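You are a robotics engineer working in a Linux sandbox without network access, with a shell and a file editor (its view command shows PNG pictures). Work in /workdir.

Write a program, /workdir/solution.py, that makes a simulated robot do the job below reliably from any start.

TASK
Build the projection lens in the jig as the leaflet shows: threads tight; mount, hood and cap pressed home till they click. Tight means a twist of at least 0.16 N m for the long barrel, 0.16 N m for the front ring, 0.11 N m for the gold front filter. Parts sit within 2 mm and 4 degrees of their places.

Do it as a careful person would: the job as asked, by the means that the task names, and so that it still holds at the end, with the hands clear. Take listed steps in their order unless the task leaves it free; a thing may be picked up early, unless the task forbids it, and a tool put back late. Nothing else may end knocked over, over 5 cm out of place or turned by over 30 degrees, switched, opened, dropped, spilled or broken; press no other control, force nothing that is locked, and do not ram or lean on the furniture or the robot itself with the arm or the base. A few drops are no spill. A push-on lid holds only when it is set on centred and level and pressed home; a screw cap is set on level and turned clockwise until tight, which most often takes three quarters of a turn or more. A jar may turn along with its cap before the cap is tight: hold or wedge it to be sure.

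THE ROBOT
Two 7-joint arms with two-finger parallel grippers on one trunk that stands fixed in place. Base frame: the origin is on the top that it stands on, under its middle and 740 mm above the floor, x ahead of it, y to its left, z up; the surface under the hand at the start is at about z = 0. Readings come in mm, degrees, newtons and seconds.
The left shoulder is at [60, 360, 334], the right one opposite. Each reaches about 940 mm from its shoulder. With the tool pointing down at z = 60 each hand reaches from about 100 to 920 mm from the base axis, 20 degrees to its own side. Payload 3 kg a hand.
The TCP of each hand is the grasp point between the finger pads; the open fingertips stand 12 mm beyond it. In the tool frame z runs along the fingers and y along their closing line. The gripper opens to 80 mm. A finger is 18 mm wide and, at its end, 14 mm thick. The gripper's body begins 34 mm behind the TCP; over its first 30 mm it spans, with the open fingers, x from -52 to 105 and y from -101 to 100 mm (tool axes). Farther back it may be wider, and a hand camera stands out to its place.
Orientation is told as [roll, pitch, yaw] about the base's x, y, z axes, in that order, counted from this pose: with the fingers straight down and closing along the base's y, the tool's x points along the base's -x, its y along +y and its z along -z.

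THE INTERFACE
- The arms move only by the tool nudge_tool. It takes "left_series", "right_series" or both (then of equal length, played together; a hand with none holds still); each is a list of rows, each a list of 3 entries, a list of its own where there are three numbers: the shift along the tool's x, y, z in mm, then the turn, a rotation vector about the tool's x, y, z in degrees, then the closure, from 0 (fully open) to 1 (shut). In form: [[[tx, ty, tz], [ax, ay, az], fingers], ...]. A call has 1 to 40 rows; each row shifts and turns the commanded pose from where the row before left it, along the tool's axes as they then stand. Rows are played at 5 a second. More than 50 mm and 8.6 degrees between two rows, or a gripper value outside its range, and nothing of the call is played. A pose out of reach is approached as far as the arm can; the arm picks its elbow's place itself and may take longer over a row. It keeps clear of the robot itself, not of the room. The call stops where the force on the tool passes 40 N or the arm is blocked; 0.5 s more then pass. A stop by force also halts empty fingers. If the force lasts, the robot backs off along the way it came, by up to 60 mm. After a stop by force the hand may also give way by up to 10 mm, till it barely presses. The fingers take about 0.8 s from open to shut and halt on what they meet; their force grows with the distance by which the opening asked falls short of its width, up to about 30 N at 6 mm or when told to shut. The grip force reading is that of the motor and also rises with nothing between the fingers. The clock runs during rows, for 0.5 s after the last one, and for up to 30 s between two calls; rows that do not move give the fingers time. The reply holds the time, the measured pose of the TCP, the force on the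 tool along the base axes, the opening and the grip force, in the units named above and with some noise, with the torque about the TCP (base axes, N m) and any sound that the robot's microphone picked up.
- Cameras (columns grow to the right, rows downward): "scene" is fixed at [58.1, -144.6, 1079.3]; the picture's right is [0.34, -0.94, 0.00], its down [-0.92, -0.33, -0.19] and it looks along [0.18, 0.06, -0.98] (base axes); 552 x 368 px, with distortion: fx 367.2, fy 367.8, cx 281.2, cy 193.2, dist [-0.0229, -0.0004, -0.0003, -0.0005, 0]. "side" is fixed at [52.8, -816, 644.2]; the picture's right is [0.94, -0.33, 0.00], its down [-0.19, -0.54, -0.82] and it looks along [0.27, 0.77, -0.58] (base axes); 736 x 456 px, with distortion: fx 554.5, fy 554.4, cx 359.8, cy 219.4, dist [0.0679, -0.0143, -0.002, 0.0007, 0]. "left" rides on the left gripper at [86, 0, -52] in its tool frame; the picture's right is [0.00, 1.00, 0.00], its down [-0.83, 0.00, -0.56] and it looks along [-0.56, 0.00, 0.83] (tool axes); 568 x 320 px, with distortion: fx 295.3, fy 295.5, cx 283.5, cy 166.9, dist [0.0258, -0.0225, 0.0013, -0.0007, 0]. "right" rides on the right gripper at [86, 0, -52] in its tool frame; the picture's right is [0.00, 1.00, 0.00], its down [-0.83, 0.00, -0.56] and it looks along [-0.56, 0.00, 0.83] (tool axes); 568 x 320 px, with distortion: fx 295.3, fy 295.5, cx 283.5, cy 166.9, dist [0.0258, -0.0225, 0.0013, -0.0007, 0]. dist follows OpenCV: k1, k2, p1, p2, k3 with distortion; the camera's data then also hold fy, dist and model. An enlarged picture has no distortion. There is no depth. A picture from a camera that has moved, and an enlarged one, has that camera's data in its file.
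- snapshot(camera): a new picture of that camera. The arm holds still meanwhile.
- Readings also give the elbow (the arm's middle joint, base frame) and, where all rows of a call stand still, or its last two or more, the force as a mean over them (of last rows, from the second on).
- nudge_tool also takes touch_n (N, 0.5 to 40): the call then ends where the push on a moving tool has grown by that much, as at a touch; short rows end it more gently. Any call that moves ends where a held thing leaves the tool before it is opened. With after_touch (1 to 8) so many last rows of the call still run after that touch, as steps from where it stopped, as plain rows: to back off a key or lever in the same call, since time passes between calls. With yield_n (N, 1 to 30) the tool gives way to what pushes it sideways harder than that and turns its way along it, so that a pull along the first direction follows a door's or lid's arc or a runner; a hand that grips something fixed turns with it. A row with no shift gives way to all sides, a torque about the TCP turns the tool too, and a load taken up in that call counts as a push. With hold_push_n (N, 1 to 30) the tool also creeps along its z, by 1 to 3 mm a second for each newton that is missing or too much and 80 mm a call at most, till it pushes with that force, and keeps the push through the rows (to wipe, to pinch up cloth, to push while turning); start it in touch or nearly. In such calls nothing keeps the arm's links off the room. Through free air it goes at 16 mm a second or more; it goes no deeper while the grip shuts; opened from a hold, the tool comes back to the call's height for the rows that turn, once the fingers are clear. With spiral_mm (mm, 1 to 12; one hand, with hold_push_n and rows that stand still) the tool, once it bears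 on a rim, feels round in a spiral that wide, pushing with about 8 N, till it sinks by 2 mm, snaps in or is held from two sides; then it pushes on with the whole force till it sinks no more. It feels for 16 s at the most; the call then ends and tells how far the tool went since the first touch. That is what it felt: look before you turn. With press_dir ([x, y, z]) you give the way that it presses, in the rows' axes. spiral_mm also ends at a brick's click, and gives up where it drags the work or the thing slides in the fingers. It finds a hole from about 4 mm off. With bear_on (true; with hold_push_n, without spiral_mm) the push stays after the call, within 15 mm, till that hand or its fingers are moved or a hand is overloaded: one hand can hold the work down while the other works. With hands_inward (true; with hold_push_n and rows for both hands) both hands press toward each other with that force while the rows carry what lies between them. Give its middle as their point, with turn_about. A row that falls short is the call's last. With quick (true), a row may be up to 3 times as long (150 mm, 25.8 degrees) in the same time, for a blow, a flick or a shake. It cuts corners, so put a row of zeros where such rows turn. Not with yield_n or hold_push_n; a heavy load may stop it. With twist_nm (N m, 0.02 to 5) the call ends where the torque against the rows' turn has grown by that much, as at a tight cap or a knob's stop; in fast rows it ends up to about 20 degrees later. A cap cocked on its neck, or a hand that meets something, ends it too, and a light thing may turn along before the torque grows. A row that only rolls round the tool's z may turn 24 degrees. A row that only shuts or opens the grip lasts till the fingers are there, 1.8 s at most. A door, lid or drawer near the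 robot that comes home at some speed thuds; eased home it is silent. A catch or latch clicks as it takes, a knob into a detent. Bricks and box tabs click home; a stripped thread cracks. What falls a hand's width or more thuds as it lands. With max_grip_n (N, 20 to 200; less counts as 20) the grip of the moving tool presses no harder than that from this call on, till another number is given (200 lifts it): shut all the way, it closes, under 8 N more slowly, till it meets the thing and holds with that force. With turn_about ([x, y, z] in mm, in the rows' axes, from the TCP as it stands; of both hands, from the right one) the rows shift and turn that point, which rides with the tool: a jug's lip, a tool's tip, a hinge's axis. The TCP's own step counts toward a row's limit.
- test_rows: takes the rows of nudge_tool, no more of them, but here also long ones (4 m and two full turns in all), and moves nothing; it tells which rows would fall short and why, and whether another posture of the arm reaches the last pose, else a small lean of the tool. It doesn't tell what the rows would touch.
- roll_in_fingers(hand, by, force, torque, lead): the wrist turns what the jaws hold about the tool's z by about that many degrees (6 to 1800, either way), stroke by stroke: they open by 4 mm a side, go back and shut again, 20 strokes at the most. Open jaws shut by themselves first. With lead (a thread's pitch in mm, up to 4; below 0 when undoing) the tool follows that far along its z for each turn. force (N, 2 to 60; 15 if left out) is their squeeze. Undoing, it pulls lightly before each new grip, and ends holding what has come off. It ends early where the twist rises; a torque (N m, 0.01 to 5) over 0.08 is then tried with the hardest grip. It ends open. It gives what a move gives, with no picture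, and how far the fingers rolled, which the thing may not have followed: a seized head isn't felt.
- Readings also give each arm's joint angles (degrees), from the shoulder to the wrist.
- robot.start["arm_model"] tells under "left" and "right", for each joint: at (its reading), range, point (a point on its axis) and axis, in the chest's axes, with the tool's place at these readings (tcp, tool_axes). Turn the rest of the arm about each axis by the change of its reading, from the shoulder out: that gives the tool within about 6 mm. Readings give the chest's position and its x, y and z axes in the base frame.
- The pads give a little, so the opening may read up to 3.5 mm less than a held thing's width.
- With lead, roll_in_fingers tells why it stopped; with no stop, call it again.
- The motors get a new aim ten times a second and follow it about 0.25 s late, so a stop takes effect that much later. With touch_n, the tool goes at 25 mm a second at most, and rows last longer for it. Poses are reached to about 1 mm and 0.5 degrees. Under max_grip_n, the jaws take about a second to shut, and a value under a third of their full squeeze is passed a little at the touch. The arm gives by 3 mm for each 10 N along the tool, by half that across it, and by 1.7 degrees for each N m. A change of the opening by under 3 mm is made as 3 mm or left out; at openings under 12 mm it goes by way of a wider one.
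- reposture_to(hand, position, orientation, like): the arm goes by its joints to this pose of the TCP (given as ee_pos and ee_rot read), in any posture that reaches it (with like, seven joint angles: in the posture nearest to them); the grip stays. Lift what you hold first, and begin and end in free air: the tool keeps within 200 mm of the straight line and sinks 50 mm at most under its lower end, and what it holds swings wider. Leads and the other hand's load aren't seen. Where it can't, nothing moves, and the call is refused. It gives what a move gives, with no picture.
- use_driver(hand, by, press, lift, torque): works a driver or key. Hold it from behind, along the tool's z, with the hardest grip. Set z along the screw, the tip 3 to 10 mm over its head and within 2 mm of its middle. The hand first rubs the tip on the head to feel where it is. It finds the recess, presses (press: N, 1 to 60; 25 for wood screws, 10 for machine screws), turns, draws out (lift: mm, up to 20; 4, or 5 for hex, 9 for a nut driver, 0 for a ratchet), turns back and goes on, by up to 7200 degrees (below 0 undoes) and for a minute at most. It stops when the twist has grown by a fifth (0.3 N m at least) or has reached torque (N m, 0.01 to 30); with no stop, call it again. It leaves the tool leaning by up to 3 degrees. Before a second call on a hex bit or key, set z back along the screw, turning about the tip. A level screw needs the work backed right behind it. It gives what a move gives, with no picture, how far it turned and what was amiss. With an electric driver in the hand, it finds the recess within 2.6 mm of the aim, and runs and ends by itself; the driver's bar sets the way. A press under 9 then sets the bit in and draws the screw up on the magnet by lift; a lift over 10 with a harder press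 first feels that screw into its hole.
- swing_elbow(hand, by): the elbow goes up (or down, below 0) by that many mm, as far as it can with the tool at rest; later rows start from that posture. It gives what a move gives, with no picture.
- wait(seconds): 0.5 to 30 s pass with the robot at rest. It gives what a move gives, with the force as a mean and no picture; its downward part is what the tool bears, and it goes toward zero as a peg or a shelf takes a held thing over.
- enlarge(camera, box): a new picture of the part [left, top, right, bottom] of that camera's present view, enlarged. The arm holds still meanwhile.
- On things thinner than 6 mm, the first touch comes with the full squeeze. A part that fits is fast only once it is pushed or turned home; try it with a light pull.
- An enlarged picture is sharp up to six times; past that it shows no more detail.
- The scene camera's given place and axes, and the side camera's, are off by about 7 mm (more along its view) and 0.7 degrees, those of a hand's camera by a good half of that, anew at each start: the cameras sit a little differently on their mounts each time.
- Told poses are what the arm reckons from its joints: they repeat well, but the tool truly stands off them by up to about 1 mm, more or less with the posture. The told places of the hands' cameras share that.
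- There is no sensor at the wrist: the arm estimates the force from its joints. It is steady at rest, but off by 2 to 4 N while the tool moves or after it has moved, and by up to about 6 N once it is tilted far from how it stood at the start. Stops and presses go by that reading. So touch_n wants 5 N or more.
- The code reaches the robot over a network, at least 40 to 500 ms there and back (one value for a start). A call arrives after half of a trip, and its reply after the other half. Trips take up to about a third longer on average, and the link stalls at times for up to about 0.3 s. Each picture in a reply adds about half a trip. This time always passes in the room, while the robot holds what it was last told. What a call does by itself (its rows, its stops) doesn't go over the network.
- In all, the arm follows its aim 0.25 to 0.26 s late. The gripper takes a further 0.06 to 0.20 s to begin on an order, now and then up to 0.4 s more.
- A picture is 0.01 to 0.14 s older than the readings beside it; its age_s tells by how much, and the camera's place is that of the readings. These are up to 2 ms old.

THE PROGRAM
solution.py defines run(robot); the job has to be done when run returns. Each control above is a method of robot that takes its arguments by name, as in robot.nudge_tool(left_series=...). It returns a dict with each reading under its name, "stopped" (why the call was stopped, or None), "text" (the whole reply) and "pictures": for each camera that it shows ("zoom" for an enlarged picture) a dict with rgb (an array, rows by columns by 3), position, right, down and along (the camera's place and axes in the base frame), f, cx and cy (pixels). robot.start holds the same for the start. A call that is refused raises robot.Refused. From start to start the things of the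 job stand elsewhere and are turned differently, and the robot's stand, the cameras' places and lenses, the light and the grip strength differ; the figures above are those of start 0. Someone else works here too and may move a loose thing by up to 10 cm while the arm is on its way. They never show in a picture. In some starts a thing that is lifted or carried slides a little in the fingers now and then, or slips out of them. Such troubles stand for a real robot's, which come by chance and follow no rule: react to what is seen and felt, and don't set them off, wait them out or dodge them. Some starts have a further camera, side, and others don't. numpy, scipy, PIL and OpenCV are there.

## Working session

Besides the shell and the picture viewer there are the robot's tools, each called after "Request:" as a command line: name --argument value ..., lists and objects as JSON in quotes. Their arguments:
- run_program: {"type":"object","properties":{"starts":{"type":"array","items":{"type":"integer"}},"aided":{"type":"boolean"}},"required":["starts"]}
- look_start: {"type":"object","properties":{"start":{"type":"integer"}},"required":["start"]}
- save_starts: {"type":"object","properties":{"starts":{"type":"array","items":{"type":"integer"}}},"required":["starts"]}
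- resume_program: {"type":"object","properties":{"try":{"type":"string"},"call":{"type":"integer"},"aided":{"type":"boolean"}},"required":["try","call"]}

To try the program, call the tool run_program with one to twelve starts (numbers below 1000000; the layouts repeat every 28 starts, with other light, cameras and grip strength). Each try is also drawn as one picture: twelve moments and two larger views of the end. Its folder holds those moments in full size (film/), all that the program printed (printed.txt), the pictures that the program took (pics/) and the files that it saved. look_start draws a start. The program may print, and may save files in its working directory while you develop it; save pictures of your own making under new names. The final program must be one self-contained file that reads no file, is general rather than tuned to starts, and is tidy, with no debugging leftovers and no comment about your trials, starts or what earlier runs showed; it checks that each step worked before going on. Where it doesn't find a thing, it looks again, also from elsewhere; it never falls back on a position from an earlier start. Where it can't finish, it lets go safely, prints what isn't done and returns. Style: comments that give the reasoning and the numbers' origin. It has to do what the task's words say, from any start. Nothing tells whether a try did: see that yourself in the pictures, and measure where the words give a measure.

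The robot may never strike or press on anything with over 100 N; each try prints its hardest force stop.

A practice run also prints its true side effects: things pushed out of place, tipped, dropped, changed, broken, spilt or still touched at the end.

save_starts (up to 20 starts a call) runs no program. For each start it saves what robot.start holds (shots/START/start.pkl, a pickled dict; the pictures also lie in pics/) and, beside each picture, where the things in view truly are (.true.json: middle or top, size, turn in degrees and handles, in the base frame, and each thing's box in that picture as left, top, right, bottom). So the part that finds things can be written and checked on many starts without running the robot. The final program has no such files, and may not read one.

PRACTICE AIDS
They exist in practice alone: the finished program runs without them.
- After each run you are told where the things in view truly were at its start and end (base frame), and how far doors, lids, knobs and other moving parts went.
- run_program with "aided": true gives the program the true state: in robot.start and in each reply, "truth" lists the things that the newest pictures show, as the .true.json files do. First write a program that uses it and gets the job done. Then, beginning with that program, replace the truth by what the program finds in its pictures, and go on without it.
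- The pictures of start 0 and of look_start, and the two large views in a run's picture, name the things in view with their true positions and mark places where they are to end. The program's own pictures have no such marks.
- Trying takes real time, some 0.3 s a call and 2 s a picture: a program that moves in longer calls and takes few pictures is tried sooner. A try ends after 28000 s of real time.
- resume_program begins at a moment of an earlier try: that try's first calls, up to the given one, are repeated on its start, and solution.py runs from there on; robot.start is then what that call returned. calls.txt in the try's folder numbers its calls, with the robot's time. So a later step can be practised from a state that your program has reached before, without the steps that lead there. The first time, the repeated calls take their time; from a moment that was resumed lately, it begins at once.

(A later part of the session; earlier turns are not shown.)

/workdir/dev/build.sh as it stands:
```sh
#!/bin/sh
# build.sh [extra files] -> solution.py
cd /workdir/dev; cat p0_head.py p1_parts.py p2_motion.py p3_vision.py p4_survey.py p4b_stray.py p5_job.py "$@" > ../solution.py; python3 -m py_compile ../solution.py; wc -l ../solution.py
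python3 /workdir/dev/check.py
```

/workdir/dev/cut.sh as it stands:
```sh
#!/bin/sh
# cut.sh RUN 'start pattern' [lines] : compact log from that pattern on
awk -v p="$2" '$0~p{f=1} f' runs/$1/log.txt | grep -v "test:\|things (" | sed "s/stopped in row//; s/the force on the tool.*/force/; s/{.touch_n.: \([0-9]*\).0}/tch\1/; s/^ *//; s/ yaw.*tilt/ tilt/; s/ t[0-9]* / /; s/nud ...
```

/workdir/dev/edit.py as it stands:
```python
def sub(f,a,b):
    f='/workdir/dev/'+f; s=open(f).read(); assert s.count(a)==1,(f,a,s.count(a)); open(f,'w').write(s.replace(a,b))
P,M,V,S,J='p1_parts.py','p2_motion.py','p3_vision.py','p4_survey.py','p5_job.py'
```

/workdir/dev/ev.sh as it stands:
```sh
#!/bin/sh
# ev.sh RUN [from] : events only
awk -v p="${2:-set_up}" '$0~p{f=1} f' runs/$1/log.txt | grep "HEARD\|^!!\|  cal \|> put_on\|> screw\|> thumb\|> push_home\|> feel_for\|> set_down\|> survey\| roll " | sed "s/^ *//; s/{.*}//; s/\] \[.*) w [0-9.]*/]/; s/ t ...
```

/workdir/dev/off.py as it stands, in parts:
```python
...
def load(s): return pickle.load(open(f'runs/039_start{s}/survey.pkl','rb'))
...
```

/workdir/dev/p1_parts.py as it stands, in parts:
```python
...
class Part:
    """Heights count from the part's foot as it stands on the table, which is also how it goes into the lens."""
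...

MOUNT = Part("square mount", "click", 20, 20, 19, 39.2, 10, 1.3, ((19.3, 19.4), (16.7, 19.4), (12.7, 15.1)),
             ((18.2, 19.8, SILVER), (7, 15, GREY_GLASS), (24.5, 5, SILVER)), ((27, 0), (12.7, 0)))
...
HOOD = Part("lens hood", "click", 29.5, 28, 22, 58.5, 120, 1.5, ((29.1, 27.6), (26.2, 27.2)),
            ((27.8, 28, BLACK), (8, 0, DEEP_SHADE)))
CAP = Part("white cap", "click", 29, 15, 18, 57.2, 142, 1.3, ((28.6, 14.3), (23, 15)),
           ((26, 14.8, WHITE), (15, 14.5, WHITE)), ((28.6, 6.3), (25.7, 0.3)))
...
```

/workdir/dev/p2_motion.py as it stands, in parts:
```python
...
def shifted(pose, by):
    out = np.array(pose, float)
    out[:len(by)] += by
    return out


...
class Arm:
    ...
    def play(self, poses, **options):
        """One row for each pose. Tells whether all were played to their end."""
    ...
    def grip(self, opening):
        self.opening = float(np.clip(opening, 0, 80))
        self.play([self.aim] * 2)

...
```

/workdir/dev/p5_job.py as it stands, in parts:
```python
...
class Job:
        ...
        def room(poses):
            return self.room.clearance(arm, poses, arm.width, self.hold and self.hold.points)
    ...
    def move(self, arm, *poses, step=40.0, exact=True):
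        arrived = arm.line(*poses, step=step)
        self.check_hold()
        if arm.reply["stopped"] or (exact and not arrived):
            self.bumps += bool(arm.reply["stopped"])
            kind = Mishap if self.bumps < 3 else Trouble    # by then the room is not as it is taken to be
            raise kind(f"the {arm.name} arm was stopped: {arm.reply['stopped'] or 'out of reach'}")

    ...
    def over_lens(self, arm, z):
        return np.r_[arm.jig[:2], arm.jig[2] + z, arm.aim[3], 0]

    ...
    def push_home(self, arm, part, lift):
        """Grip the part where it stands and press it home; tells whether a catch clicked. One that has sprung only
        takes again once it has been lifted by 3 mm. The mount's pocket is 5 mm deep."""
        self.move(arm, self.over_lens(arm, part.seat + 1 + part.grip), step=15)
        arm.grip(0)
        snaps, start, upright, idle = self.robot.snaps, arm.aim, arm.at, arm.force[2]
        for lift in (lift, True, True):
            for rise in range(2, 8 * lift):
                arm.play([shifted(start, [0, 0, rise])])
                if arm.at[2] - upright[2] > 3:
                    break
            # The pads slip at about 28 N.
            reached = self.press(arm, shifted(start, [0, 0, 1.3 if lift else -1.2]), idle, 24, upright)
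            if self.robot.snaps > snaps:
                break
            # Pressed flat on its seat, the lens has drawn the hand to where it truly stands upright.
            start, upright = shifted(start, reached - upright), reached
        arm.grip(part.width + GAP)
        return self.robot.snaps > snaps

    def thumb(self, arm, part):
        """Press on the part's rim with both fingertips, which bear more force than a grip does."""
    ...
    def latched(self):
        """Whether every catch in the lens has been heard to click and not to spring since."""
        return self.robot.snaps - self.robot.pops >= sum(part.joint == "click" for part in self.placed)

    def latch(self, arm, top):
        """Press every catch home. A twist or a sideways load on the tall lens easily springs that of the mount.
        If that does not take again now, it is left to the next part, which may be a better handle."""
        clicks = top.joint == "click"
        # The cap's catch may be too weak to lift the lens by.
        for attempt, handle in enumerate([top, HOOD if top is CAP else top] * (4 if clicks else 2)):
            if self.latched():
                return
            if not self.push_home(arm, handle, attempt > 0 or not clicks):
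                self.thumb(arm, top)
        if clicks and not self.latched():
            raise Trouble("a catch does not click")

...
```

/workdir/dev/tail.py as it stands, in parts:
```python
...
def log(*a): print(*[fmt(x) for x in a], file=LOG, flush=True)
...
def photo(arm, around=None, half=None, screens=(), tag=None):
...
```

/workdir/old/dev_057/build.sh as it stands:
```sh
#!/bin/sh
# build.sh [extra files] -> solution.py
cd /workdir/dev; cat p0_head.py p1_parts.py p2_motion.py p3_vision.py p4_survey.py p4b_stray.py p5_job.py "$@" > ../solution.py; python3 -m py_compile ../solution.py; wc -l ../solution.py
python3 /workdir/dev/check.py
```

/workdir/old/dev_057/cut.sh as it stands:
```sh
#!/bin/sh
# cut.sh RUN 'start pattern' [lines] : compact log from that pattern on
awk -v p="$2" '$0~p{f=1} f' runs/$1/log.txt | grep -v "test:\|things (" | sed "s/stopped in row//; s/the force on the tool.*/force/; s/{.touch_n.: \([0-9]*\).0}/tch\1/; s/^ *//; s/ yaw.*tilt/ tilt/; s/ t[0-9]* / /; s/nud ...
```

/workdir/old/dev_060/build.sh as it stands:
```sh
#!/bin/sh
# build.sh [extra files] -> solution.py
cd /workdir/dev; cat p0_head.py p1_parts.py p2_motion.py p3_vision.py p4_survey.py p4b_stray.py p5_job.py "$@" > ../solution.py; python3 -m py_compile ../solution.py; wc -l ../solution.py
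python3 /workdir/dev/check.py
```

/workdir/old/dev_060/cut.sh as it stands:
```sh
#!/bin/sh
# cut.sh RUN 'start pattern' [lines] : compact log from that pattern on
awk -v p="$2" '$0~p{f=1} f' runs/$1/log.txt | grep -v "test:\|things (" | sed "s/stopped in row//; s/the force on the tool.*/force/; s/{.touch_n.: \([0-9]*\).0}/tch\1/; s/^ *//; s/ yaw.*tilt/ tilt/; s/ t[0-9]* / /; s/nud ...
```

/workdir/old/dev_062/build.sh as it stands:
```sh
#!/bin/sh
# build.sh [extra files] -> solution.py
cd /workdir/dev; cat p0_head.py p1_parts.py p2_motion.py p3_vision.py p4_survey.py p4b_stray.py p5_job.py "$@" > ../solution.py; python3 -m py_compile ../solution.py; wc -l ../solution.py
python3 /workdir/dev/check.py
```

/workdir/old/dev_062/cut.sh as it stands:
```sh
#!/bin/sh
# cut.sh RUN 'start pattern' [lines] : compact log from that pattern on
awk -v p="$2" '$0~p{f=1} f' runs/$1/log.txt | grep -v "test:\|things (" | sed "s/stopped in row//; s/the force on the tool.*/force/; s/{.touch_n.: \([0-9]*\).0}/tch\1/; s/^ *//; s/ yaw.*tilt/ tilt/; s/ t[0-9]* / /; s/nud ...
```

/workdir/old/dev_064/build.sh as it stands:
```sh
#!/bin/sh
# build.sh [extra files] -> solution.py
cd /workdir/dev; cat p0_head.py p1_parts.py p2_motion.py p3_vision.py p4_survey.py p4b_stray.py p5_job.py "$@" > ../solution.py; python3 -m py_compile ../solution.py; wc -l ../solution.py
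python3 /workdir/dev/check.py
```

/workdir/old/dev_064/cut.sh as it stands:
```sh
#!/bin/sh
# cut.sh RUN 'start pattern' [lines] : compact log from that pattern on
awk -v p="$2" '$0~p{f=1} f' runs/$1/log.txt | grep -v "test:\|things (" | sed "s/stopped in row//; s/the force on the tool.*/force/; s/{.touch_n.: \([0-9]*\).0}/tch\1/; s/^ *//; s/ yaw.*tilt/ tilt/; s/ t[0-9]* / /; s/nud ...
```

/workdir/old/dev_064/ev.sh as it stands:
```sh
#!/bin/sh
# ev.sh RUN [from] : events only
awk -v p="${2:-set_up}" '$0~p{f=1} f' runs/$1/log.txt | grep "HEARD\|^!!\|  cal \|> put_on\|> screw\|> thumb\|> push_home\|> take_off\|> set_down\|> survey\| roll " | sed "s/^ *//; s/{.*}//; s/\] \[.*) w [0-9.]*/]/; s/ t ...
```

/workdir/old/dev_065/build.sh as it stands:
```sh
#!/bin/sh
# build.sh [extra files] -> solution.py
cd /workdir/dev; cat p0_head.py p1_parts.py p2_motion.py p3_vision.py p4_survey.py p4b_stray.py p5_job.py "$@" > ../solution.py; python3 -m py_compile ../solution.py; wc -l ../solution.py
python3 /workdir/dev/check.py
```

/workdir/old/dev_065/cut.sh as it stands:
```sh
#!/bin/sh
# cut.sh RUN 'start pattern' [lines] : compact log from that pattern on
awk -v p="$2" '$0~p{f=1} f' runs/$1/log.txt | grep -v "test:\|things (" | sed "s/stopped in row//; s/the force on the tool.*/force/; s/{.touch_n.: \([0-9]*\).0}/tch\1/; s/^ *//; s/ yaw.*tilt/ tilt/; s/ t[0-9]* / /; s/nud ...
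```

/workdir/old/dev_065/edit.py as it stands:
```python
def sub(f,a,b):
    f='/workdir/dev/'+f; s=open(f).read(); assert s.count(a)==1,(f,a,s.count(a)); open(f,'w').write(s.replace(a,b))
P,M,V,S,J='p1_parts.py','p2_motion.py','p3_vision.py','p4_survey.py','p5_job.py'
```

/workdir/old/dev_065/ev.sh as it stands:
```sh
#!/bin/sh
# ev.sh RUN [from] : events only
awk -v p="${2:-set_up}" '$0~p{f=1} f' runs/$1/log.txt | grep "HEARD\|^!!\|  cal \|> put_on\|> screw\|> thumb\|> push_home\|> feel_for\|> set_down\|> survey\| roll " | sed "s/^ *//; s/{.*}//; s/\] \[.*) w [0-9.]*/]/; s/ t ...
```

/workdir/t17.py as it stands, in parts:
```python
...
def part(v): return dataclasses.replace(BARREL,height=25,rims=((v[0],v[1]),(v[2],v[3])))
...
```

```bash
cd /workdir; dev/ev.sh 067_start274 'put_on long' | cut -c1-700; echo; dev/cut.sh 067_start274 '> lower white cap' 60 170
```

```text
|long barrel|!! take_if_free the long barrel is not where it was seen|!! put_on the long barrel is not where it was seen|> survey
long barrel|> set_down|SCREW|#596 r roll [389.1 -20.2 98.4] TW113 400.00 pop OFF|#597 r [389.2 -20.2 98.4] TW113 snap|#599 r roll [389.8 -20.0 97.6] TW121 662.00 OFF|#602 r roll [390.3 -19.8 100.1] TW120 1.00 OFF|#605 r roll [390.0 -20.3 99.8] TW120 1.00 pop OFF|#608 r roll [389.8 -20.4 100.1] TW119 2.00 TW|#611 r roll [389.3 -20.5 100.4] TW116 9.00 TW|LP|#625 r [390.2 -20.2 98.2] TW117 snap
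aperture ring
orange trim ring|> set_down
focus ring
front ring|SCREW|#721 r roll [389.8 -20.0 118.3] j65,52 TW103 430.00 pop OFF|#724 r roll [389.9 -19.9 117.3] TW121 646.00 TW|#727 r roll [390.0 -20.0 118.7] TW119 2.00 TW|#730 r roll [389.8 -20.1 118.7] TW117 9.00 TW|LP|#745 r [389.7 -19.7 117.5] TW117 snap
gold front filter|SCREW|#767 r roll [389.5 -19.9 134.4] TW102 310.00 pop OFF|#770 r roll [389.9 -19.8 133.7] TW117 406.00 TW|#773 r roll [389.9 -19.7 135.7] TW115 2.00 TW|#776 r roll [390.0 -19.8 135.8] TW114 2.00 TW|LP|#789 r [389.8 -19.9 134.9] TW114 snap
lens hood|P|#817 r [389.9 -20.2 142.3] TW110 snap
white cap|P|#846 r [389.6 -19.6 160.1] snap|#847 r [389.6 -19.4 160.8] pop|#848 r [389.5 -19.4 159.6] snap|

> lower white cap
#831 r 21 [389.1 -20.5 184.4] [0.2 0.0 138.9] F [-1.2 -2.9 -2.1] T (0.36 -0.09 0.19) w 56.50 
truth white lens cap (389.00 -21.00 174.00) (167.00 182.00) tilt 0 rel [0.3 0.4 10.4]
#833 r 3 [389.9 -20.5 169.6] [0.2 0.0 138.9] F [-1.3 -1.1 1.5] T (0.12 -0.13 0.16) w 56.50 
#834 r 12 tch5 [389.6 -20.3 160.8] [-0.2 -0.2 51.0] F [-1.1 -0.2 1.4] T (0.05 0.09 0.19) w 56.50 12: force
#835 r 2 [389.6 -20.3 160.6] [0.4 -0.1 51.0] F [-0.5 -1.1 1.1] T (0.15 0.04 0.17) w 73.50 
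> inspect R white cap 143.30
#836 r 2 [389.4 -20.8 198.2] [0.3 -0.2 51.0] F [-1.4 -0.7 -1.8] T (-0.02 -0.03 0.10) w 73.50 
truth white lens cap (390.00 -20.00 151.00) (143.00 158.00) tilt 0 rel [-0.8 -0.2 47.2]
fit white cap [389.6 -20.1 143.3 -0.1] 0.67 misfit 0.41
< inspect True
> fasten white cap
> push_home R white cap False
#838 r 4 [389.2 -19.3 160.5] [-0.2 0.2 51.0] F [-0.9 -1.5 0.5] T (0.07 0.00 0.17) w 73.50 
#839 r 2 [389.5 -19.5 160.7] [-0.2 0.2 50.9] F [-0.4 -1.7 0.5] T (0.05 -0.03 0.14) w 56.50 
#840 r 1 [389.6 -19.4 160.6] [-0.2 0.2 51.0] F [-1.0 -1.8 3.5] T (0.04 0.01 0.16) w 56.50 
#841 r 1 [389.4 -19.8 160.6] [-0.2 0.0 51.0] F [-0.5 -0.9 5.6] T (0.12 0.00 0.18) w 56.50 
#842 r 1 [389.8 -19.5 160.5] [-0.2 0.1 51.0] F [-1.8 -2.9 8.5] T (0.14 0.02 0.15) w 56.50 
#843 r 1 [389.6 -19.4 160.4] [-0.2 0.0 50.9] F [-0.6 -2.5 10.6] T (0.13 0.05 0.11) w 56.50 
#844 r 1 [389.4 -19.5 160.4] [-0.2 -0.1 50.9] F [0.2 -1.3 12.7] T (0.13 0.06 0.15) w 56.50 
#845 r 1 [389.5 -19.3 160.2] [-0.2 -0.2 51.0] F [-0.5 -2.0 17.9] T (0.10 0.11 0.17) w 56.50 
#846 r 1 [389.6 -19.6 160.1] [-0.1 -0.3 51.0] F [-1.6 -0.7 20.0] T (0.19 0.09 0.16) w 56.50 HEARD snap 
#847 r 2 [389.6 -19.4 160.8] [-0.1 0.1 51.0] F [-1.3 -1.3 3.9] T (0.15 -0.02 0.16) w 56.50 HEARD pop 
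#848 r 2 [389.5 -19.4 159.6] [-0.1 0.1 51.0] F [-1.1 -0.7 0.9] T (0.08 -0.10 0.16) w 73.50 HEARD snap 
< push_home True
> inspect R white cap 142
#849 r 2 [389.4 -20.1 196.8] [-0.1 0.1 50.9] F [-1.1 -1.1 -1.0] T (0.24 -0.09 0.14) w 73.50 
truth white lens cap (390.00 -20.00 151.00) (143.00 158.00) tilt 0 rel [-0.5 -0.3 45.8]
fit white cap [390.3 -19.9 142.0 -0.1] 0.68 misfit 0.40
< inspect True
clicks 3
> withdraw
#852 r 19 [498.7 -480.3 350.1] [0.1 -0.2 0.0] F [-0.7 -0.7 -1.0] T (0.01 -0.05 0.27) w 73.50 
```

```bash
cd /workdir; n=$(grep -n "the force on\|force on the tool" runs/067_start276/log.txt | head -1 | cut -d: -f1); grep -n "stopped in\|passed" runs/067_start276/log.txt | grep -v "touch\|twist" | cut -c1-220 | head; cat runs/067_start276/printed.txt | tail -5; grep -n "" runs/067_start276/calls.txt | grep -i "force\|stop" | head
```

```text
97:     #184 t186 l nudg 1  [339.8, 29.2, 28.6] [-0.3, 0.3, -180.0] F [-3.1, 5.7, 2.7] T (-0.21, -0.34, -0.11) w 39.80 j61,25 TW136  HEARD snap stopped in row 1 (left hand): the force on the tool passed i 
the gold cell is not where it was seen; looking again
The lens is built.
calls 755 time 1233.1 MB 332
```

```bash
cd /workdir; dev/cut.sh 067_start276 '> lower square' 40 190; sed -n 180,188p runs/067_start276/calls.txt; ls runs/067_start276; grep -n "force on the tool passed" runs/06*/log.txt | cut -c1-230
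```

```text
> lower square mount
#157 l 20 [339.1 29.0 51.6] [0.1 -0.1 -177.0] F [-0.2 -1.0 -0.1] T (0.12 -0.29 0.05) w 39.40 TW130 
truth square lens mount (340.00 30.00 43.00) (33.00 53.00) tilt 0 rel [1.0 -1.0 8.6]
#159 l 3 [339.3 29.1 38.6] [0.0 -0.1 -177.0] F [-0.9 -0.4 -0.6] T (-0.02 -0.26 -0.01) w 39.40 TW133 
#160 l 11 tch5 [339.1 29.1 32.1] [0.2 -0.1 -178.1] F [-2.0 0.5 1.3] T (-0.05 -0.13 -0.12) w 39.40 j61,25 TW135 8: force
#161 l 2 [339.1 29.2 32.3] [0.2 -0.1 -177.4] F [-1.4 0.8 1.1] T (-0.12 -0.18 -0.18) w 39.40 j61,25 TW135 
#162 l 5 tch5 [339.2 29.2 29.9] [-0.1 0.0 -179.3] F [-0.7 -0.5 0.6] T (-0.22 0.01 -0.16) w 39.40 j61,25 TW135 4: force
#163 l 2 [339.3 29.2 29.9] [-0.1 0.0 -179.8] F [-0.2 -0.1 -0.1] T (-0.17 -0.06 -0.15) w 55.40 j61,25 TW135 
> inspect L square mount 11.30
#164 l 3 [339.4 28.8 71.3] [-0.1 0.0 -179.8] F [0.3 -1.8 -1.0] T (0.08 0.00 -0.18) w 55.40 TW125 
truth square lens mount (340.00 30.00 21.00) (11.00 31.00) tilt 0 rel [0.6 -1.1 50.3]
fit square mount [339.4 29.4 11.3 -0.6] 0.67 misfit 0.62
< inspect True
> fasten square mount
> push_home L square mount False
#166 l 4 [339.9 29.9 29.5] [-0.1 0.0 -179.8] F [-0.6 -0.6 -0.3] T (-0.10 -0.21 -0.07) w 55.40 j61,25 TW136 
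#167 l 2 [339.8 27.0 30.3] [0.4 0.1 -180.0] F [0.3 -7.1 1.7] T (-0.12 -0.11 -0.17) w 46.90 j62,25 TW136 
#168 l 1 [339.9 27.0 29.9] [0.3 0.1 -180.0] F [0.6 -6.8 3.6] T (-0.10 -0.03 -0.16) w 46.90 j62,25 TW136 
#169 l 1 [339.8 26.9 29.9] [0.3 0.2 -180.0] F [1.9 -5.3 4.6] T (-0.03 -0.06 -0.20) w 46.90 j62,25 TW136 
#170 l 1 [339.8 26.9 29.5] [0.3 0.2 180.0] F [2.3 -9.2 6.4] T (0.05 0.00 -0.11) w 46.60 j62,25 TW136 
#171 l 1 [339.8 26.8 29.0] [0.3 0.2 180.0] F [1.1 -8.7 9.4] T (0.03 -0.09 -0.09) w 46.60 j62,24 TW136 
#172 l 1 [339.8 26.8 28.7] [0.3 0.2 180.0] F [2.3 -10.2 13.1] T (0.08 -0.10 -0.09) w 46.60 j62,24 TW136 
#173 l 2 [339.8 27.0 29.7] [0.4 0.1 180.0] F [0.5 -7.2 1.9] T (-0.06 -0.16 -0.13) w 46.60 j62,25 TW136 
#174 l 1 [339.8 27.0 29.9] [0.5 0.1 180.0] F [0.7 -7.0 0.2] T (-0.17 -0.20 -0.08) w 46.60 j62,24 TW136 
#175 l 1 [339.5 27.1 30.8] [0.5 0.2 180.0] F [1.3 -6.1 -1.5] T (-0.12 -0.25 -0.12) w 46.60 j62,24 TW136 
#176 l 1 [339.5 27.1 31.5] [0.7 0.2 180.0] F [0.8 -7.3 -2.7] T (-0.18 -0.20 -0.10) w 46.60 j62,24 TW136 
#177 l 1 [339.6 28.8 33.3] [0.0 0.2 -180.0] F [0.2 -2.9 0.6] T (-0.01 -0.18 -0.09) w 46.60 j61,25 TW135 
#178 l 1 [339.6 27.3 32.0] [-0.3 0.1 -180.0] F [-1.3 -3.9 9.5] T (0.19 -0.14 -0.03) w 46.60 j60,25 TW135 
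#179 l 1 [339.6 27.2 32.0] [-0.3 0.1 -180.0] F [-0.3 -5.8 12.9] T (0.31 -0.17 -0.04) w 46.60 j60,25 TW135 
#180 l 1 [339.5 26.8 31.5] [-0.3 0.2 180.0] F [-0.4 -7.1 14.3] T (0.28 -0.13 -0.03) w 46.60 j60,25 TW135 
#181 l 1 [339.5 26.8 31.5] [-0.3 0.2 180.0] F [-0.3 -9.3 15.3] T (0.28 -0.10 -0.02) w 46.60 j60,25 TW135 
#182 l 1 [339.6 27.0 31.4] [-0.5 0.2 -180.0] F [-1.3 -9.5 21.6] T (0.49 -0.11 0.01) w 46.60 j60,25 TW135 
#183 l 1 [339.6 26.9 31.3] [-0.7 0.2 180.0] F [-1.6 -9.6 25.0] T (0.60 -0.16 0.00) w 46.60 j60,25 TW135 
#184 l 1 [339.8 29.2 28.6] [-0.3 0.3 -180.0] F [-3.1 5.7 2.7] T (-0.21 -0.34 -0.11) w 39.80 j61,25 TW136 HEARD snap 1: force
#185 l 2 [339.8 29.3 28.6] [-0.2 0.0 -179.9] F [-2.1 4.7 1.8] T (0.08 -0.39 -0.18) w 39.40 j61,25 TW136 
#186 l 2 [339.8 29.4 28.6] [-0.2 0.0 -179.9] F [-1.3 -1.4 -0.6] T (0.02 -0.30 -0.13) w 55.40 j61,25 TW136 
< push_home True
> inspect L square mount 10
#187 l 3 [339.7 26.7 69.8] [-0.2 0.0 -179.9] F [-0.6 -0.5 -1.7] T (-0.05 -0.07 -0.14) w 55.40 TW126 
truth square lens mount (340.00 30.00 20.00) (10.00 30.00) tilt 0 rel [0.3 -3.1 49.8]
180 183.0 s nudge_tool
181 183.8 s nudge_tool
182 184.5 s nudge_tool
183 185.3 s nudge_tool
184 186.5 s nudge_tool
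185 187.5 s nudge_tool
186 189.1 s nudge_tool
187 190.3 s nudge_tool
188 190.3 s enlarge
calls.txt
cases.pkl
film
film.png
log.txt
pics
printed.txt
shots.pkl
solution.py
runs/060_start244/log.txt:734:     #969 t922 l nudg 24  [538.3, -287.2, 362.5] [0.3, 51.5, 172.0] F [-2.5, 1.7, -1.2] T (0.08, -0.34, -0.28) w 62.60 j-80,59   stopped in row 16 (right hand): the force on the tool passed 
runs/065_start251/log.txt:834:     #810 t1432 r nudg 1  [389.9, 79.1, 125.0] [0.2, 0.0, 71.6] F [-1.6, 2.0, 0.9] T (-0.28, -0.28, -0.04) w 30.10  TW124   stopped in row 1 (right hand): the force on the tool passed  
runs/067_start276/log.txt:97:     #184 t186 l nudg 1  [339.8, 29.2, 28.6] [-0.3, 0.3, -180.0] F [-3.1, 5.7, 2.7] T (-0.21, -0.34, -0.11) w 39.80 j61,25 TW136  HEARD snap stopped in row 1 (left hand): the force on the tool passed i
```

```bash
cd /workdir; grep -ho "HEARD [a-z_, ;]*" runs/0[4-6]*/log.txt | sed 's/ stopped.*//; s/ it has.*//; s/ the twist.*//; s/ *$//' | sort | uniq -c | sort -rn | head -20; cat > dev/t50.py <<'EOF'
import re,sys,glob
for b in sys.argv[2:]:
  for f in sorted(glob.glob('/workdir/runs/%s_start*/log.txt'%b)):
    L=open(f).read().split('\n'); 
    idx=[i for i,l in enumerate(L) if l.startswith('> fasten '+sys.argv[1])]
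    if not idx: continue
    out=[]
    for l in L[idx[0]:]:
        if l.startswith('  clicks'): break
        if l.startswith('> push') or l.startswith('> thumb'): out.append(l[2]+l.split()[3][0]+('L' if 'True' in l else ''))
        m=re.search(r'nudg (\d+) .*?\[([-\d.]+), ([-\d.]+), ([-\d.]+)\] \[.*?\] F \[([-\d.]+), ([-\d.]+), ([-\d.]+)\].* w ([\d.]+)(.*)',l)
        if m:
            h='S' if 'snap' in m[9] else 'POP' if 'pop' in m[9] else ''
            if m[1]=='2' or h: out.append('%s/%d%s'%(m[4][1:],round(float(m[7])),h))
        if 'truth' in l: out.append(re.findall(r'\(([\d.]+), ([\d.]+)\) ',l)[0][0][:-3])
    print(f.split('start')[1][:3],' '.join(out)[:170])
EOF
python3 dev/t50.py 'white cap' 067 065 063 061
```

```text
    519 HEARD snap
    262 HEARD pop
     61 HEARD thud
     22 HEARD snap, pop
      4 HEARD thud, thud
      3 HEARD pop, pop
251 pw 61.3/1 60.1/13S 60.2/2 60.1/1 96.2/1 142
266 pw 60.9/0 60.1/13S 61.0/3POP 59.8/0 plL 42.6/2 43.8/-4POP 42.2/13S 42.3/1 42.3/1POP pwL 60.9/1 60.0/14S 60.0/2 60.0/0 plL 42.5/1 42.6/12S 42.7/0 42.6/0 142
267 pw 60.8/3 59.7/22S 60.6/5POP 59.6/1 plL 42.4/1 48.9/-1POP 42.3/15S 42.4/1 42.4/1 pwL 61.1/1 59.6/20S 59.7/1 59.7/1 96.8/-1 142
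268 pw 60.6/-1 59.7/16S 60.4/2POP 59.4/0 plL 43.0/0 48.7/-2POP 43.0/17S 43.1/1 43.0/0 pwL 60.9/0 60.6/2 61.0/2 60.8/3 59.8/-2 tw 78.8/0 78.7/0 69.2/18S 69.4/1 78.4/-1 78.5/-1
269 pw 61.3/0 59.7/11S 59.7/-1 59.7/-2 plL 42.7/-1 42.7/15S 42.7/-1 42.7/-1 142
270 pw 60.2/0 60.3/0 60.2/1 60.1/2 60.0/0 tw 78.1/0 78.0/0 69.0/16S 69.1/1 78.2/-1 78.0/-1 97.2/-1 142
271 pw 60.9/0 59.5/2 59.8/0 59.7/3 59.7/-1 tw 77.8/0 77.7/0 68.8/12S 68.9/1 78.0/-2 78.0/-2 plL 43.2/0 43.2/15S 43.3/0 43.3/-1POP pwL 61.0/0 61.0/16S 61.1/0 61.1/0 97.0/-1 14
272 pw 61.2/2 60.0/11S 60.1/0 60.1/-1 96.8/-1 142
273 pw 60.1/1 59.9/3 59.8/5 60.0/5 59.8/1 tw 77.6/2 77.5/0 68.7/20S 68.9/1 77.7/-1 77.6/-1 96.3/0 142
274 pw 60.7/0 60.1/20S 60.8/4POP 59.6/1S 96.8/-1 143
275 pw 61.5/2 60.1/17S 60.3/1 60.2/-1 97.3/-1 142
276 pw 59.9/0 59.9/0 60.2/0 60.2/1 60.1/-1 tw 78.7/-1 78.7/-1 68.7/13S 68.8/1 78.3/1 78.3/1 plL 42.7/0 42.5/14S 42.6/1 42.5/1 142
246 pw 60.5/2 59.5/20S 59.6/4 59.0/2 96.5/0 142
250 pw 60.8/0 60.2/21S 60.3/1 60.2/0 96.7/0 142
251 pw 60.4/1 60.4/2 60.4/2 60.5/4 60.5/2 tw 78.4/2 78.2/2 69.4/14S 69.5/2 78.4/1 78.3/1 97.5/0 142
258 pw 61.4/2 60.1/17S 60.2/3 60.2/3 97.2/3 142
259 pw 60.6/2 59.8/17S 59.8/1 59.8/0 plL 43.0/-1 43.0/12S 43.1/-2 43.0/-2 142
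260 pw 61.1/1 60.0/1 59.8/16S 59.9/3 59.8/2 97.5/1 142
261 pw 61.1/2 59.8/16S 59.9/2 59.9/1 96.5/1 142
262 pw 60.6/-1 59.9/15S 60.0/0 59.9/-1 97.2/-2 142
263 pw 61.3/1 59.9/15S 60.0/2 60.0/1 97.2/1 142
264 pw 61.4/0 60.2/14S 60.2/1 60.2/1 97.4/0 142
265 pw 61.2/1 60.1/18S 60.3/2 60.2/1 96.9/0 142
246 pw 61.1/0 59.6/17S 59.8/1 59.7/0 96.7/1 142
250 pw 60.8/0 59.9/16S 60.1/1 60.0/-1 plL 42.9/0 43.0/14S 43.1/-1 43.0/-1 142
251 pw 60.5/1 60.7/2 63.2/4POP 60.4/1 60.4/4 60.3/2 tw 78.0/1 78.0/1 69.4/12S 69.5/3 78.1/0 78.1/0 plL 43.1/0 43.0/2 42.7/2 42.8/16S 42.9/1 42.8/1 142
```

```bash
cd /workdir; cat dev/x_common.py; cat dev/x_z.py | head -40; cat dev/mk.sh; sed -n 844,852p runs/067_start274/calls.txt; grep -h -A3 "> push_home" runs/06[357]_start*/log.txt | awk '/> push_home/{p=$4" "$5; n=0} /nudg/{n++; if(n==2){match($0,/ w [0-9.]+/); print p, substr($0,RSTART+3,4)}}' | sort | uniq -c | awk '{k=$2" "$3; if(!(k in lo)||$4<lo[k])lo[k]=$4; if($4>hi[k])hi[k]=$4; c[k]+=$1} END{for(k in c)print k,c[k],lo[k],hi[k]}'
```

```text
import pickle
LOG=open('log.txt','w')
def log(*a):
    print(*[np.round(x,2).tolist() if isinstance(x,np.ndarray) else round(x,2) if isinstance(x,float) else x for x in a],file=LOG,flush=True)
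def travel(room,arm,goal,load=None,without=(),need=6):
    for way in itertools.islice(arm.ways(arm.aim,goal),12):
        if room.clearance(arm,densified([arm.aim]+way,20,10),arm.opening,load,without)>need and arm.reaches(way):
            return arm.line(*way,step=45)
    log('no way',goal); return False
def view(target,dist,yaw,lean):
    R=tool_axes([0,0,0,yaw,lean]); a=math.radians(CAMERA_TILT-6)
    return np.r_[np.array(target)-R@(CAMERA_AT+dist*np.array([-math.sin(a),0,math.cos(a)])),yaw,lean]
SHOTS=[]
def zoomat(arm,c,half,tag=None):
    q=arm.axes.T@(np.array(c,float)-arm.at)-CAMERA_AT; a=math.radians(CAMERA_TILT)
    z=q@[-math.sin(a),0,math.cos(a)]; u=283.5+295.3*q[1]/z; v=166.9+295.3*(q@[-math.cos(a),0,-math.sin(a)])/z
    hh=min(159,max(27,half*295.3/z)); w=hh*568/320
    u=np.clip(u,w,568-w); v=np.clip(v,hh,320-hh)
    d=arm.robot.enlarge(camera=arm.name,box=[int(u-w),int(v-hh),int(u+w),int(v+hh)])
    p=Picture(d['pictures']['zoom'],arm.lens); p.truth=d.get('truth')
    if tag: SHOTS.append(dict(tag=tag,arm=arm.name,data=d['pictures']['zoom'],lens=arm.lens,at=arm.at,axes=arm.axes,truth=p.truth)); pickle.dump(SHOTS,open('shots.pkl','wb'))
    return p
RIM={'cell':[(19.9,15.8),(19.3,16.5),(17.6,16.5),(16.8,15.6),(13.8,11.6)],'spacer':[(19.9,13.8),(19.3,14.5),(17.6,14.5),(16.8,13.6)],'stop':[(19.9,13.8),(19.3,14.5),(16.8,13.6),(6.9,9.3)],
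 'aperture ring':[(23.8,15.2),(26.8,15.7)],'orange':[(23.7,10.8),(26.8,11.2)],'focus':[(27.5,43.3),(23.8,42.7)],'mount':[(19.9,19.3),(17.6,20),(16.8,19.2),(12.5,15)],
 'front ring':[(26.8,20.8),(23.1,20.5),(17.8,16.3)],'filter':[(20.9,13),(25.7,13)],'hood':[(29.3,27.7),(26.2,27.4)],'cap':[(28.7,14.1),(22.7,14.6)],'barrel':[(23.3,94.5),(18,94.5)]}
def rim_of(name): return [v for k,v in RIM.items() if k in name][0]
def fit_rim(p,name,xyz,free_z=False):
    P,T=map(np.vstack,zip(*[circle(r,z) for r,z in rim_of(name)])); x=np.array(xyz,float)[:3 if free_z else 2]
    for blur,st,span in((3,1.,3),(2,.5,1),(1,.25,1),(1,.08,1)):
        x,s=climb(lambda X:p.edge(P+(X if free_z else np.c_[X,np.full(len(X),xyz[2])])[:,None],T,blur).mean(1),x,st,span)
    return x,s
def fit_yaw(p,xyz,yaw):
    P,T,_=square(27,27,5); x=np.array([yaw],float)
    for blur,st,span in((3,1.,4),(1,.3,2),(1,.1,1)):
        x,s=climb(lambda X:p.edge(P@about_z(X[:,0]).transpose(0,2,1)+xyz,T@about_z(X[:,0]).transpose(0,2,1),blur).mean(1),x,st,span)
    return x[0]
def st(arm,tag):
    r=arm.reply; log(tag,'at',arm.at,'y',bearing(arm.axes[:,1])-90,'aim',arm.aim[:3],'F',arm.force,'Tz',r[arm.name+'_torque'][2],'w',arm.width,'|',extra(r['text']))
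def extra(t):
    keys=('time_s','left_','right_','chest','right joints','left joints','stops so')
    return ' / '.join(l for l in t.split('\n') if l.strip() and not l.startswith(keys)).replace('the force on the tool changed by as much as was asked; the commanded pose now lies on the row\'s line, as far along as the tool got','TOUCH')[:330]


def run(robot):
    start = dict(robot.start)
    class R:
        Refused = robot.Refused
        def __getattr__(self, n): return getattr(robot, n)
    r = R(); r.start = start
    start.setdefault('arm_model', {'right': {'point': [[60, -360, 0]]}, 'left': {'point': [[60, 360, 0]]}})
    start.setdefault('chest position', [0, 0, 334])
    arm = Arm(r, 'right'); arm.opening = 55; arm.lens = np.array([-0.19, -2.40, -4.06, 0.33, -0.05, 0.03])
    def look(tag, xy=(124, 128), part=MOUNT, yaw=-35):
        p = photo(arm, np.r_[xy, 19], 1.7 * part.radius)
        pose, sc = fit(p, part, np.r_[xy, -0.3, yaw], 10, 8)
        print(tag, arm.at, np.round(np.r_[pose[:2] - xy, 0] @ arm.axes, 1)[:2], round(sc, 2), arm.reply['right_joint angles'], arm.reply['right_elbow'], arm.reply.get('chest position'))
    home = arm.aim.copy()
    look('first')
    arm.note(robot.wait(seconds=5)); look('waited')
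    for by in (40, -40, -40):
        try: arm.note(robot.swing_elbow(hand='right', by=by), lost=True); arm.line(home); look('elbow %d' % by)
        except Exception as e: print(e)
    arm.line(shifted(home, [0, 0, 60])); arm.line(home); look('updown')
    arm.line(shifted(home, [0, 0, 60]), np.array([233, -231, 120, 40, 0])); arm.line(np.array([233, -231, 60, 40, 0])); look('orange', (233, -231), STEPS[10], 0)
    arm.line(np.array([288, -148, 60, 60, 0])); look('filter', (288, -148), FILTER, 0)
    arm.line(np.array([288, -148, 120, 60, 0]), shifted(home, [0, 0, 60])); arm.line(home); look('back')
#!/bin/sh
cd /workdir/dev; cat p0_head.py tmp_consts.py p2_motion.py p3_vision.py p4_survey.py x_common.py "$@" > ../solution.py; python3 -m py_compile ../solution.py
844 1402.4 s nudge_tool
845 1403.4 s nudge_tool
846 1404.5 s nudge_tool
847 1405.7 s nudge_tool
848 1407.3 s nudge_tool
849 1408.5 s nudge_tool
850 1408.9 s enlarge
851 1409.4 s test_rows
852 1414.0 s nudge_tool
lens hood 41 57.5 59.2
square mount 27 38.8 46.9
gold front 9 50.1 50.8
white cap 30 55.9 56.8
front ring 11 53.6 54.4
long barrel 19 45.8 46.9
```

```bash
cd /workdir; grep "  cal " runs/067_start274/log.txt; cat > dev/x_cap.py <<'EOF'


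def run(robot):
    start = dict(robot.start)
    class R:
        Refused = robot.Refused
        def __getattr__(self, n):
            def call(**k):
                r = getattr(robot, n)(**k)
                if n == 'nudge_tool': print(r['right_ee_pos'][2], r['right_ft_force'][2], r.get('heard') or '', end=' | ')
                if n == 'enlarge': print([(t['name'][:9], t['foot_top_z']) for t in r['truth'] if any(w in t['name'] for w in ('cap', 'hood', 'mount'))])
                return r
            return call
    r = R(); r.start = start
    start.setdefault('arm_model', {'right': {'point': [[60, -360, 0]]}, 'left': {'point': [[60, 360, 0]]}})
    start.setdefault('chest position', [0, 0, 334])
    job = Job(r); arm = job.arms[1]; job.working = arm; arm.opening = 73.5
    arm.jig = np.array([389.6, -19.7, -0.3, 0]); job.room.tower = 157
    def look():
        job.move(arm, job.over_lens(arm, 197)); photo(arm, np.array([390, -20, 150.]), 45)
    look()
    print('THUMB'); job.thumb(arm, CAP); look()
    print('THUMB'); job.thumb(arm, CAP); look()
    print('PULL hood')
    job.move(arm, job.over_lens(arm, 143), step=15); arm.grip(0); s = arm.aim
    for rise in (0.7, 1.4, 2.1, 2.8, 0): arm.play([shifted(s, [0, 0, rise])] * 2)
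    arm.grip(75); look()
EOF
dev/build.sh x_cap.py
```

```text
  cal (1.40, 0.32, -4.28, 0.39, -0.68, -0.29) [389.8, -20.0, 0.0, -0.1]
  cal (2.46, 4.19, -0.79, 0.18, -0.07, -0.04) [389.4, -19.9, -0.2, -0.1]
1760 ../solution.py
undefined set() set() unused []
```

Request:
resume_program --try "067_start274" --call 848 --aided true

```text
start 274: the program ran to its end; ended at 1476 s after 58 calls; force stops 0; side effects: none; picture: runs/068_start274/film.png
truly, at the start (base frame, mm): gold lens cell middle [360.0, 181.0, 8.0], turned -77.0 degrees; spacer ring middle [458.0, 105.0, 7.0], turned 69.0 degrees; red lens cell middle [310.0, 416.0, 8.0], turned 165.0 degrees; aperture stop middle [175.0, 100.0, 7.0], turned -46.0 degrees; green lens cell middle [432.0, 247.0, 8.0], turned -33.0 degrees; spacer ring middle [282.0, 25.0, 7.0], turned 1.0 degrees; blue lens cell middle [496.0, -68.0, 8.0], turned -60.0 degrees; aperture ring middle [181.0, -161.0, 8.0], turned -88.0 degrees; orange trim ring middle [174.0, -298.0, 6.0], turned 74.0 degrees; ribbed focus ring middle [519.0, -240.0, 22.0], turned -174.0 degrees; square lens mount middle [233.0, 251.0, 10.0], turned 110.0 degrees; long barrel middle [491.0, -378.0, 25.0], turned 177.0 degrees; front ring middle [314.0, -248.0, 10.0], turned 12.0 degrees; gold front filter middle [430.0, -289.0, 7.0], turned 48.0 degrees; lens hood middle [475.0, -148.0, 14.0], turned -85.0 degrees; white lens cap middle [376.0, -410.0, 8.0], turned 56.0 degrees
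truly, at the end (base frame, mm): gold lens cell middle [390.0, -20.0, 34.0], turned -134.0 degrees; spacer ring middle [390.0, -20.0, 88.0], turned 7.0 degrees; red lens cell middle [390.0, -20.0, 56.0], turned 122.0 degrees; aperture stop middle [390.0, -20.0, 67.0], turned -79.0 degrees; green lens cell middle [391.0, -20.0, 77.0], turned -116.0 degrees; spacer ring middle [390.0, -20.0, 45.0], turned -67.0 degrees; blue lens cell middle [390.0, -20.0, 99.0], turned -61.0 degrees; aperture ring middle [390.0, -20.0, 35.0], turned -110.0 degrees; orange trim ring middle [390.0, -20.0, 49.0], turned -12.0 degrees; ribbed focus ring middle [390.0, -20.0, 76.0], turned -169.0 degrees; square lens mount middle [390.0, -20.0, 20.0], turned 91.0 degrees; long barrel middle [390.0, -20.0, 65.0], turned -6.0 degrees; front ring middle [390.0, -20.0, 109.0], turned -19.0 degrees; gold front filter middle [390.0, -20.0, 123.0], turned 33.0 degrees; lens hood middle [390.0, -20.0, 134.0], turned -119.0 degrees; white lens cap middle [390.0, -20.0, 151.0], turned 77.0 degrees
197.2 -1.3  | [('square le', [10.0, 30.0]), ('lens hood', [120.0, 148.0]), ('white len', [143.0, 158.0])]
THUMB
178.0 0.4  | 178.0 0.4  | 171.7 0.2  | 171.6 0.2  | 170.6 -0.1  | 170.3 2.2  | 170.3 4.5  | 170.3 6.0  | 170.3 8.3  | 170.2 12.6  | 170.2 15.0  | 170.2 17.7  | 170.2 19.9  | 170.2 22.1  | 170.1 24.3  | 170.1 29.5  | 170.1 31.9  | 170.1 34.5  | 170.4 0.9  | 178.1 -1.6  | 178.0 -1.7  | 197.3 -1.6  | [('square le', [10.0, 30.0]), ('lens hood', [120.0, 148.0]), ('white len', [143.0, 158.0])]
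THUMB
178.2 0.5  | 178.1 0.7  | 171.8 0.9  | 171.9 1.2  | 170.5 1.4  | 170.3 4.1  | 170.3 6.0  | 170.3 11.1  | 170.2 13.6  | 170.2 16.1  | 170.2 17.9  | 170.2 20.0  | 170.2 22.9  | 170.1 27.1  | 170.1 29.5  | 170.1 32.0  | 170.1 33.9  | 170.1 36.5  | 170.3 4.7  | 177.9 -0.9  | 177.8 -0.9  | 196.6 -2.0  | [('square le', [10.0, 30.0]), ('lens hood', [120.0, 148.0]), ('white len', [143.0, 158.0])]
PULL hood
142.5 0.5  | 142.7 0.7  | 142.7 -2.9  | 142.7 -3.0  | 142.8 -6.1  | 142.8 -9.6  | 142.7 0.5  | 142.5 0.3  | 196.7 -1.4  | [('square le', [10.0, 30.0]), ('lens hood', [120.0, 148.0]), ('white len', [143.0, 158.0])]
```

```bash
cd /workdir; cat > /tmp/e2.py <<'EOF'
exec(open('/workdir/dev/edit.py').read())
sub(P,'MOUNT = Part("square mount", "click", 20, 20, 19, 39.2,','MOUNT = Part("square mount", "click", 20, 20, 20.5, 39.2,')
sub(J,'''        self.move(arm, self.over_lens(arm, part.seat + 1 + part.grip), step=15)
        arm.grip(0)
        snaps, start, upright, idle = self.robot.snaps, arm.aim, arm.at, arm.force[2]
        for lift in (lift, True, True):
''','''        # The fingertips have to clear what the part sits on, also once it has sunk into its catch.
        self.move(arm, self.over_lens(arm, part.seat + part.grip + (3 if part.joint == "click" else 1.5)), step=15)
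        arm.grip(0)
        snaps, start, upright, idle = self.robot.snaps, arm.aim, arm.at, arm.force[2]
        # A finger that has caught on a wider rim would slip off it under load.
        for lift in (lift, True, True) if abs(arm.width - part.width) < 2 else ():
''')
sub(J,'''        # The cap's catch may be too weak to lift the lens by.
        for attempt, handle in enumerate([top, HOOD if top is CAP else top] * (4 if clicks else 2)):
            if self.latched():
                return
            if not self.push_home(arm, handle, attempt > 0 or not clicks):
                self.thumb(arm, top)
''','''        # The cap's catch is so weak that pads which spring back draw it out again, and the hood is the better handle.
        if top is CAP and not self.latched():
            self.thumb(arm, top)
        for attempt, handle in enumerate([HOOD if top is CAP else top, top] * (4 if clicks else 2)):
            if self.latched():
                return
            if not self.push_home(arm, handle, attempt > 0 or top not in (MOUNT, HOOD)):
                self.thumb(arm, top)
''')
EOF
python3 /tmp/e2.py && dev/build.sh tail.py
```

```text
1853 ../solution.py
undefined set() set() unused []
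```

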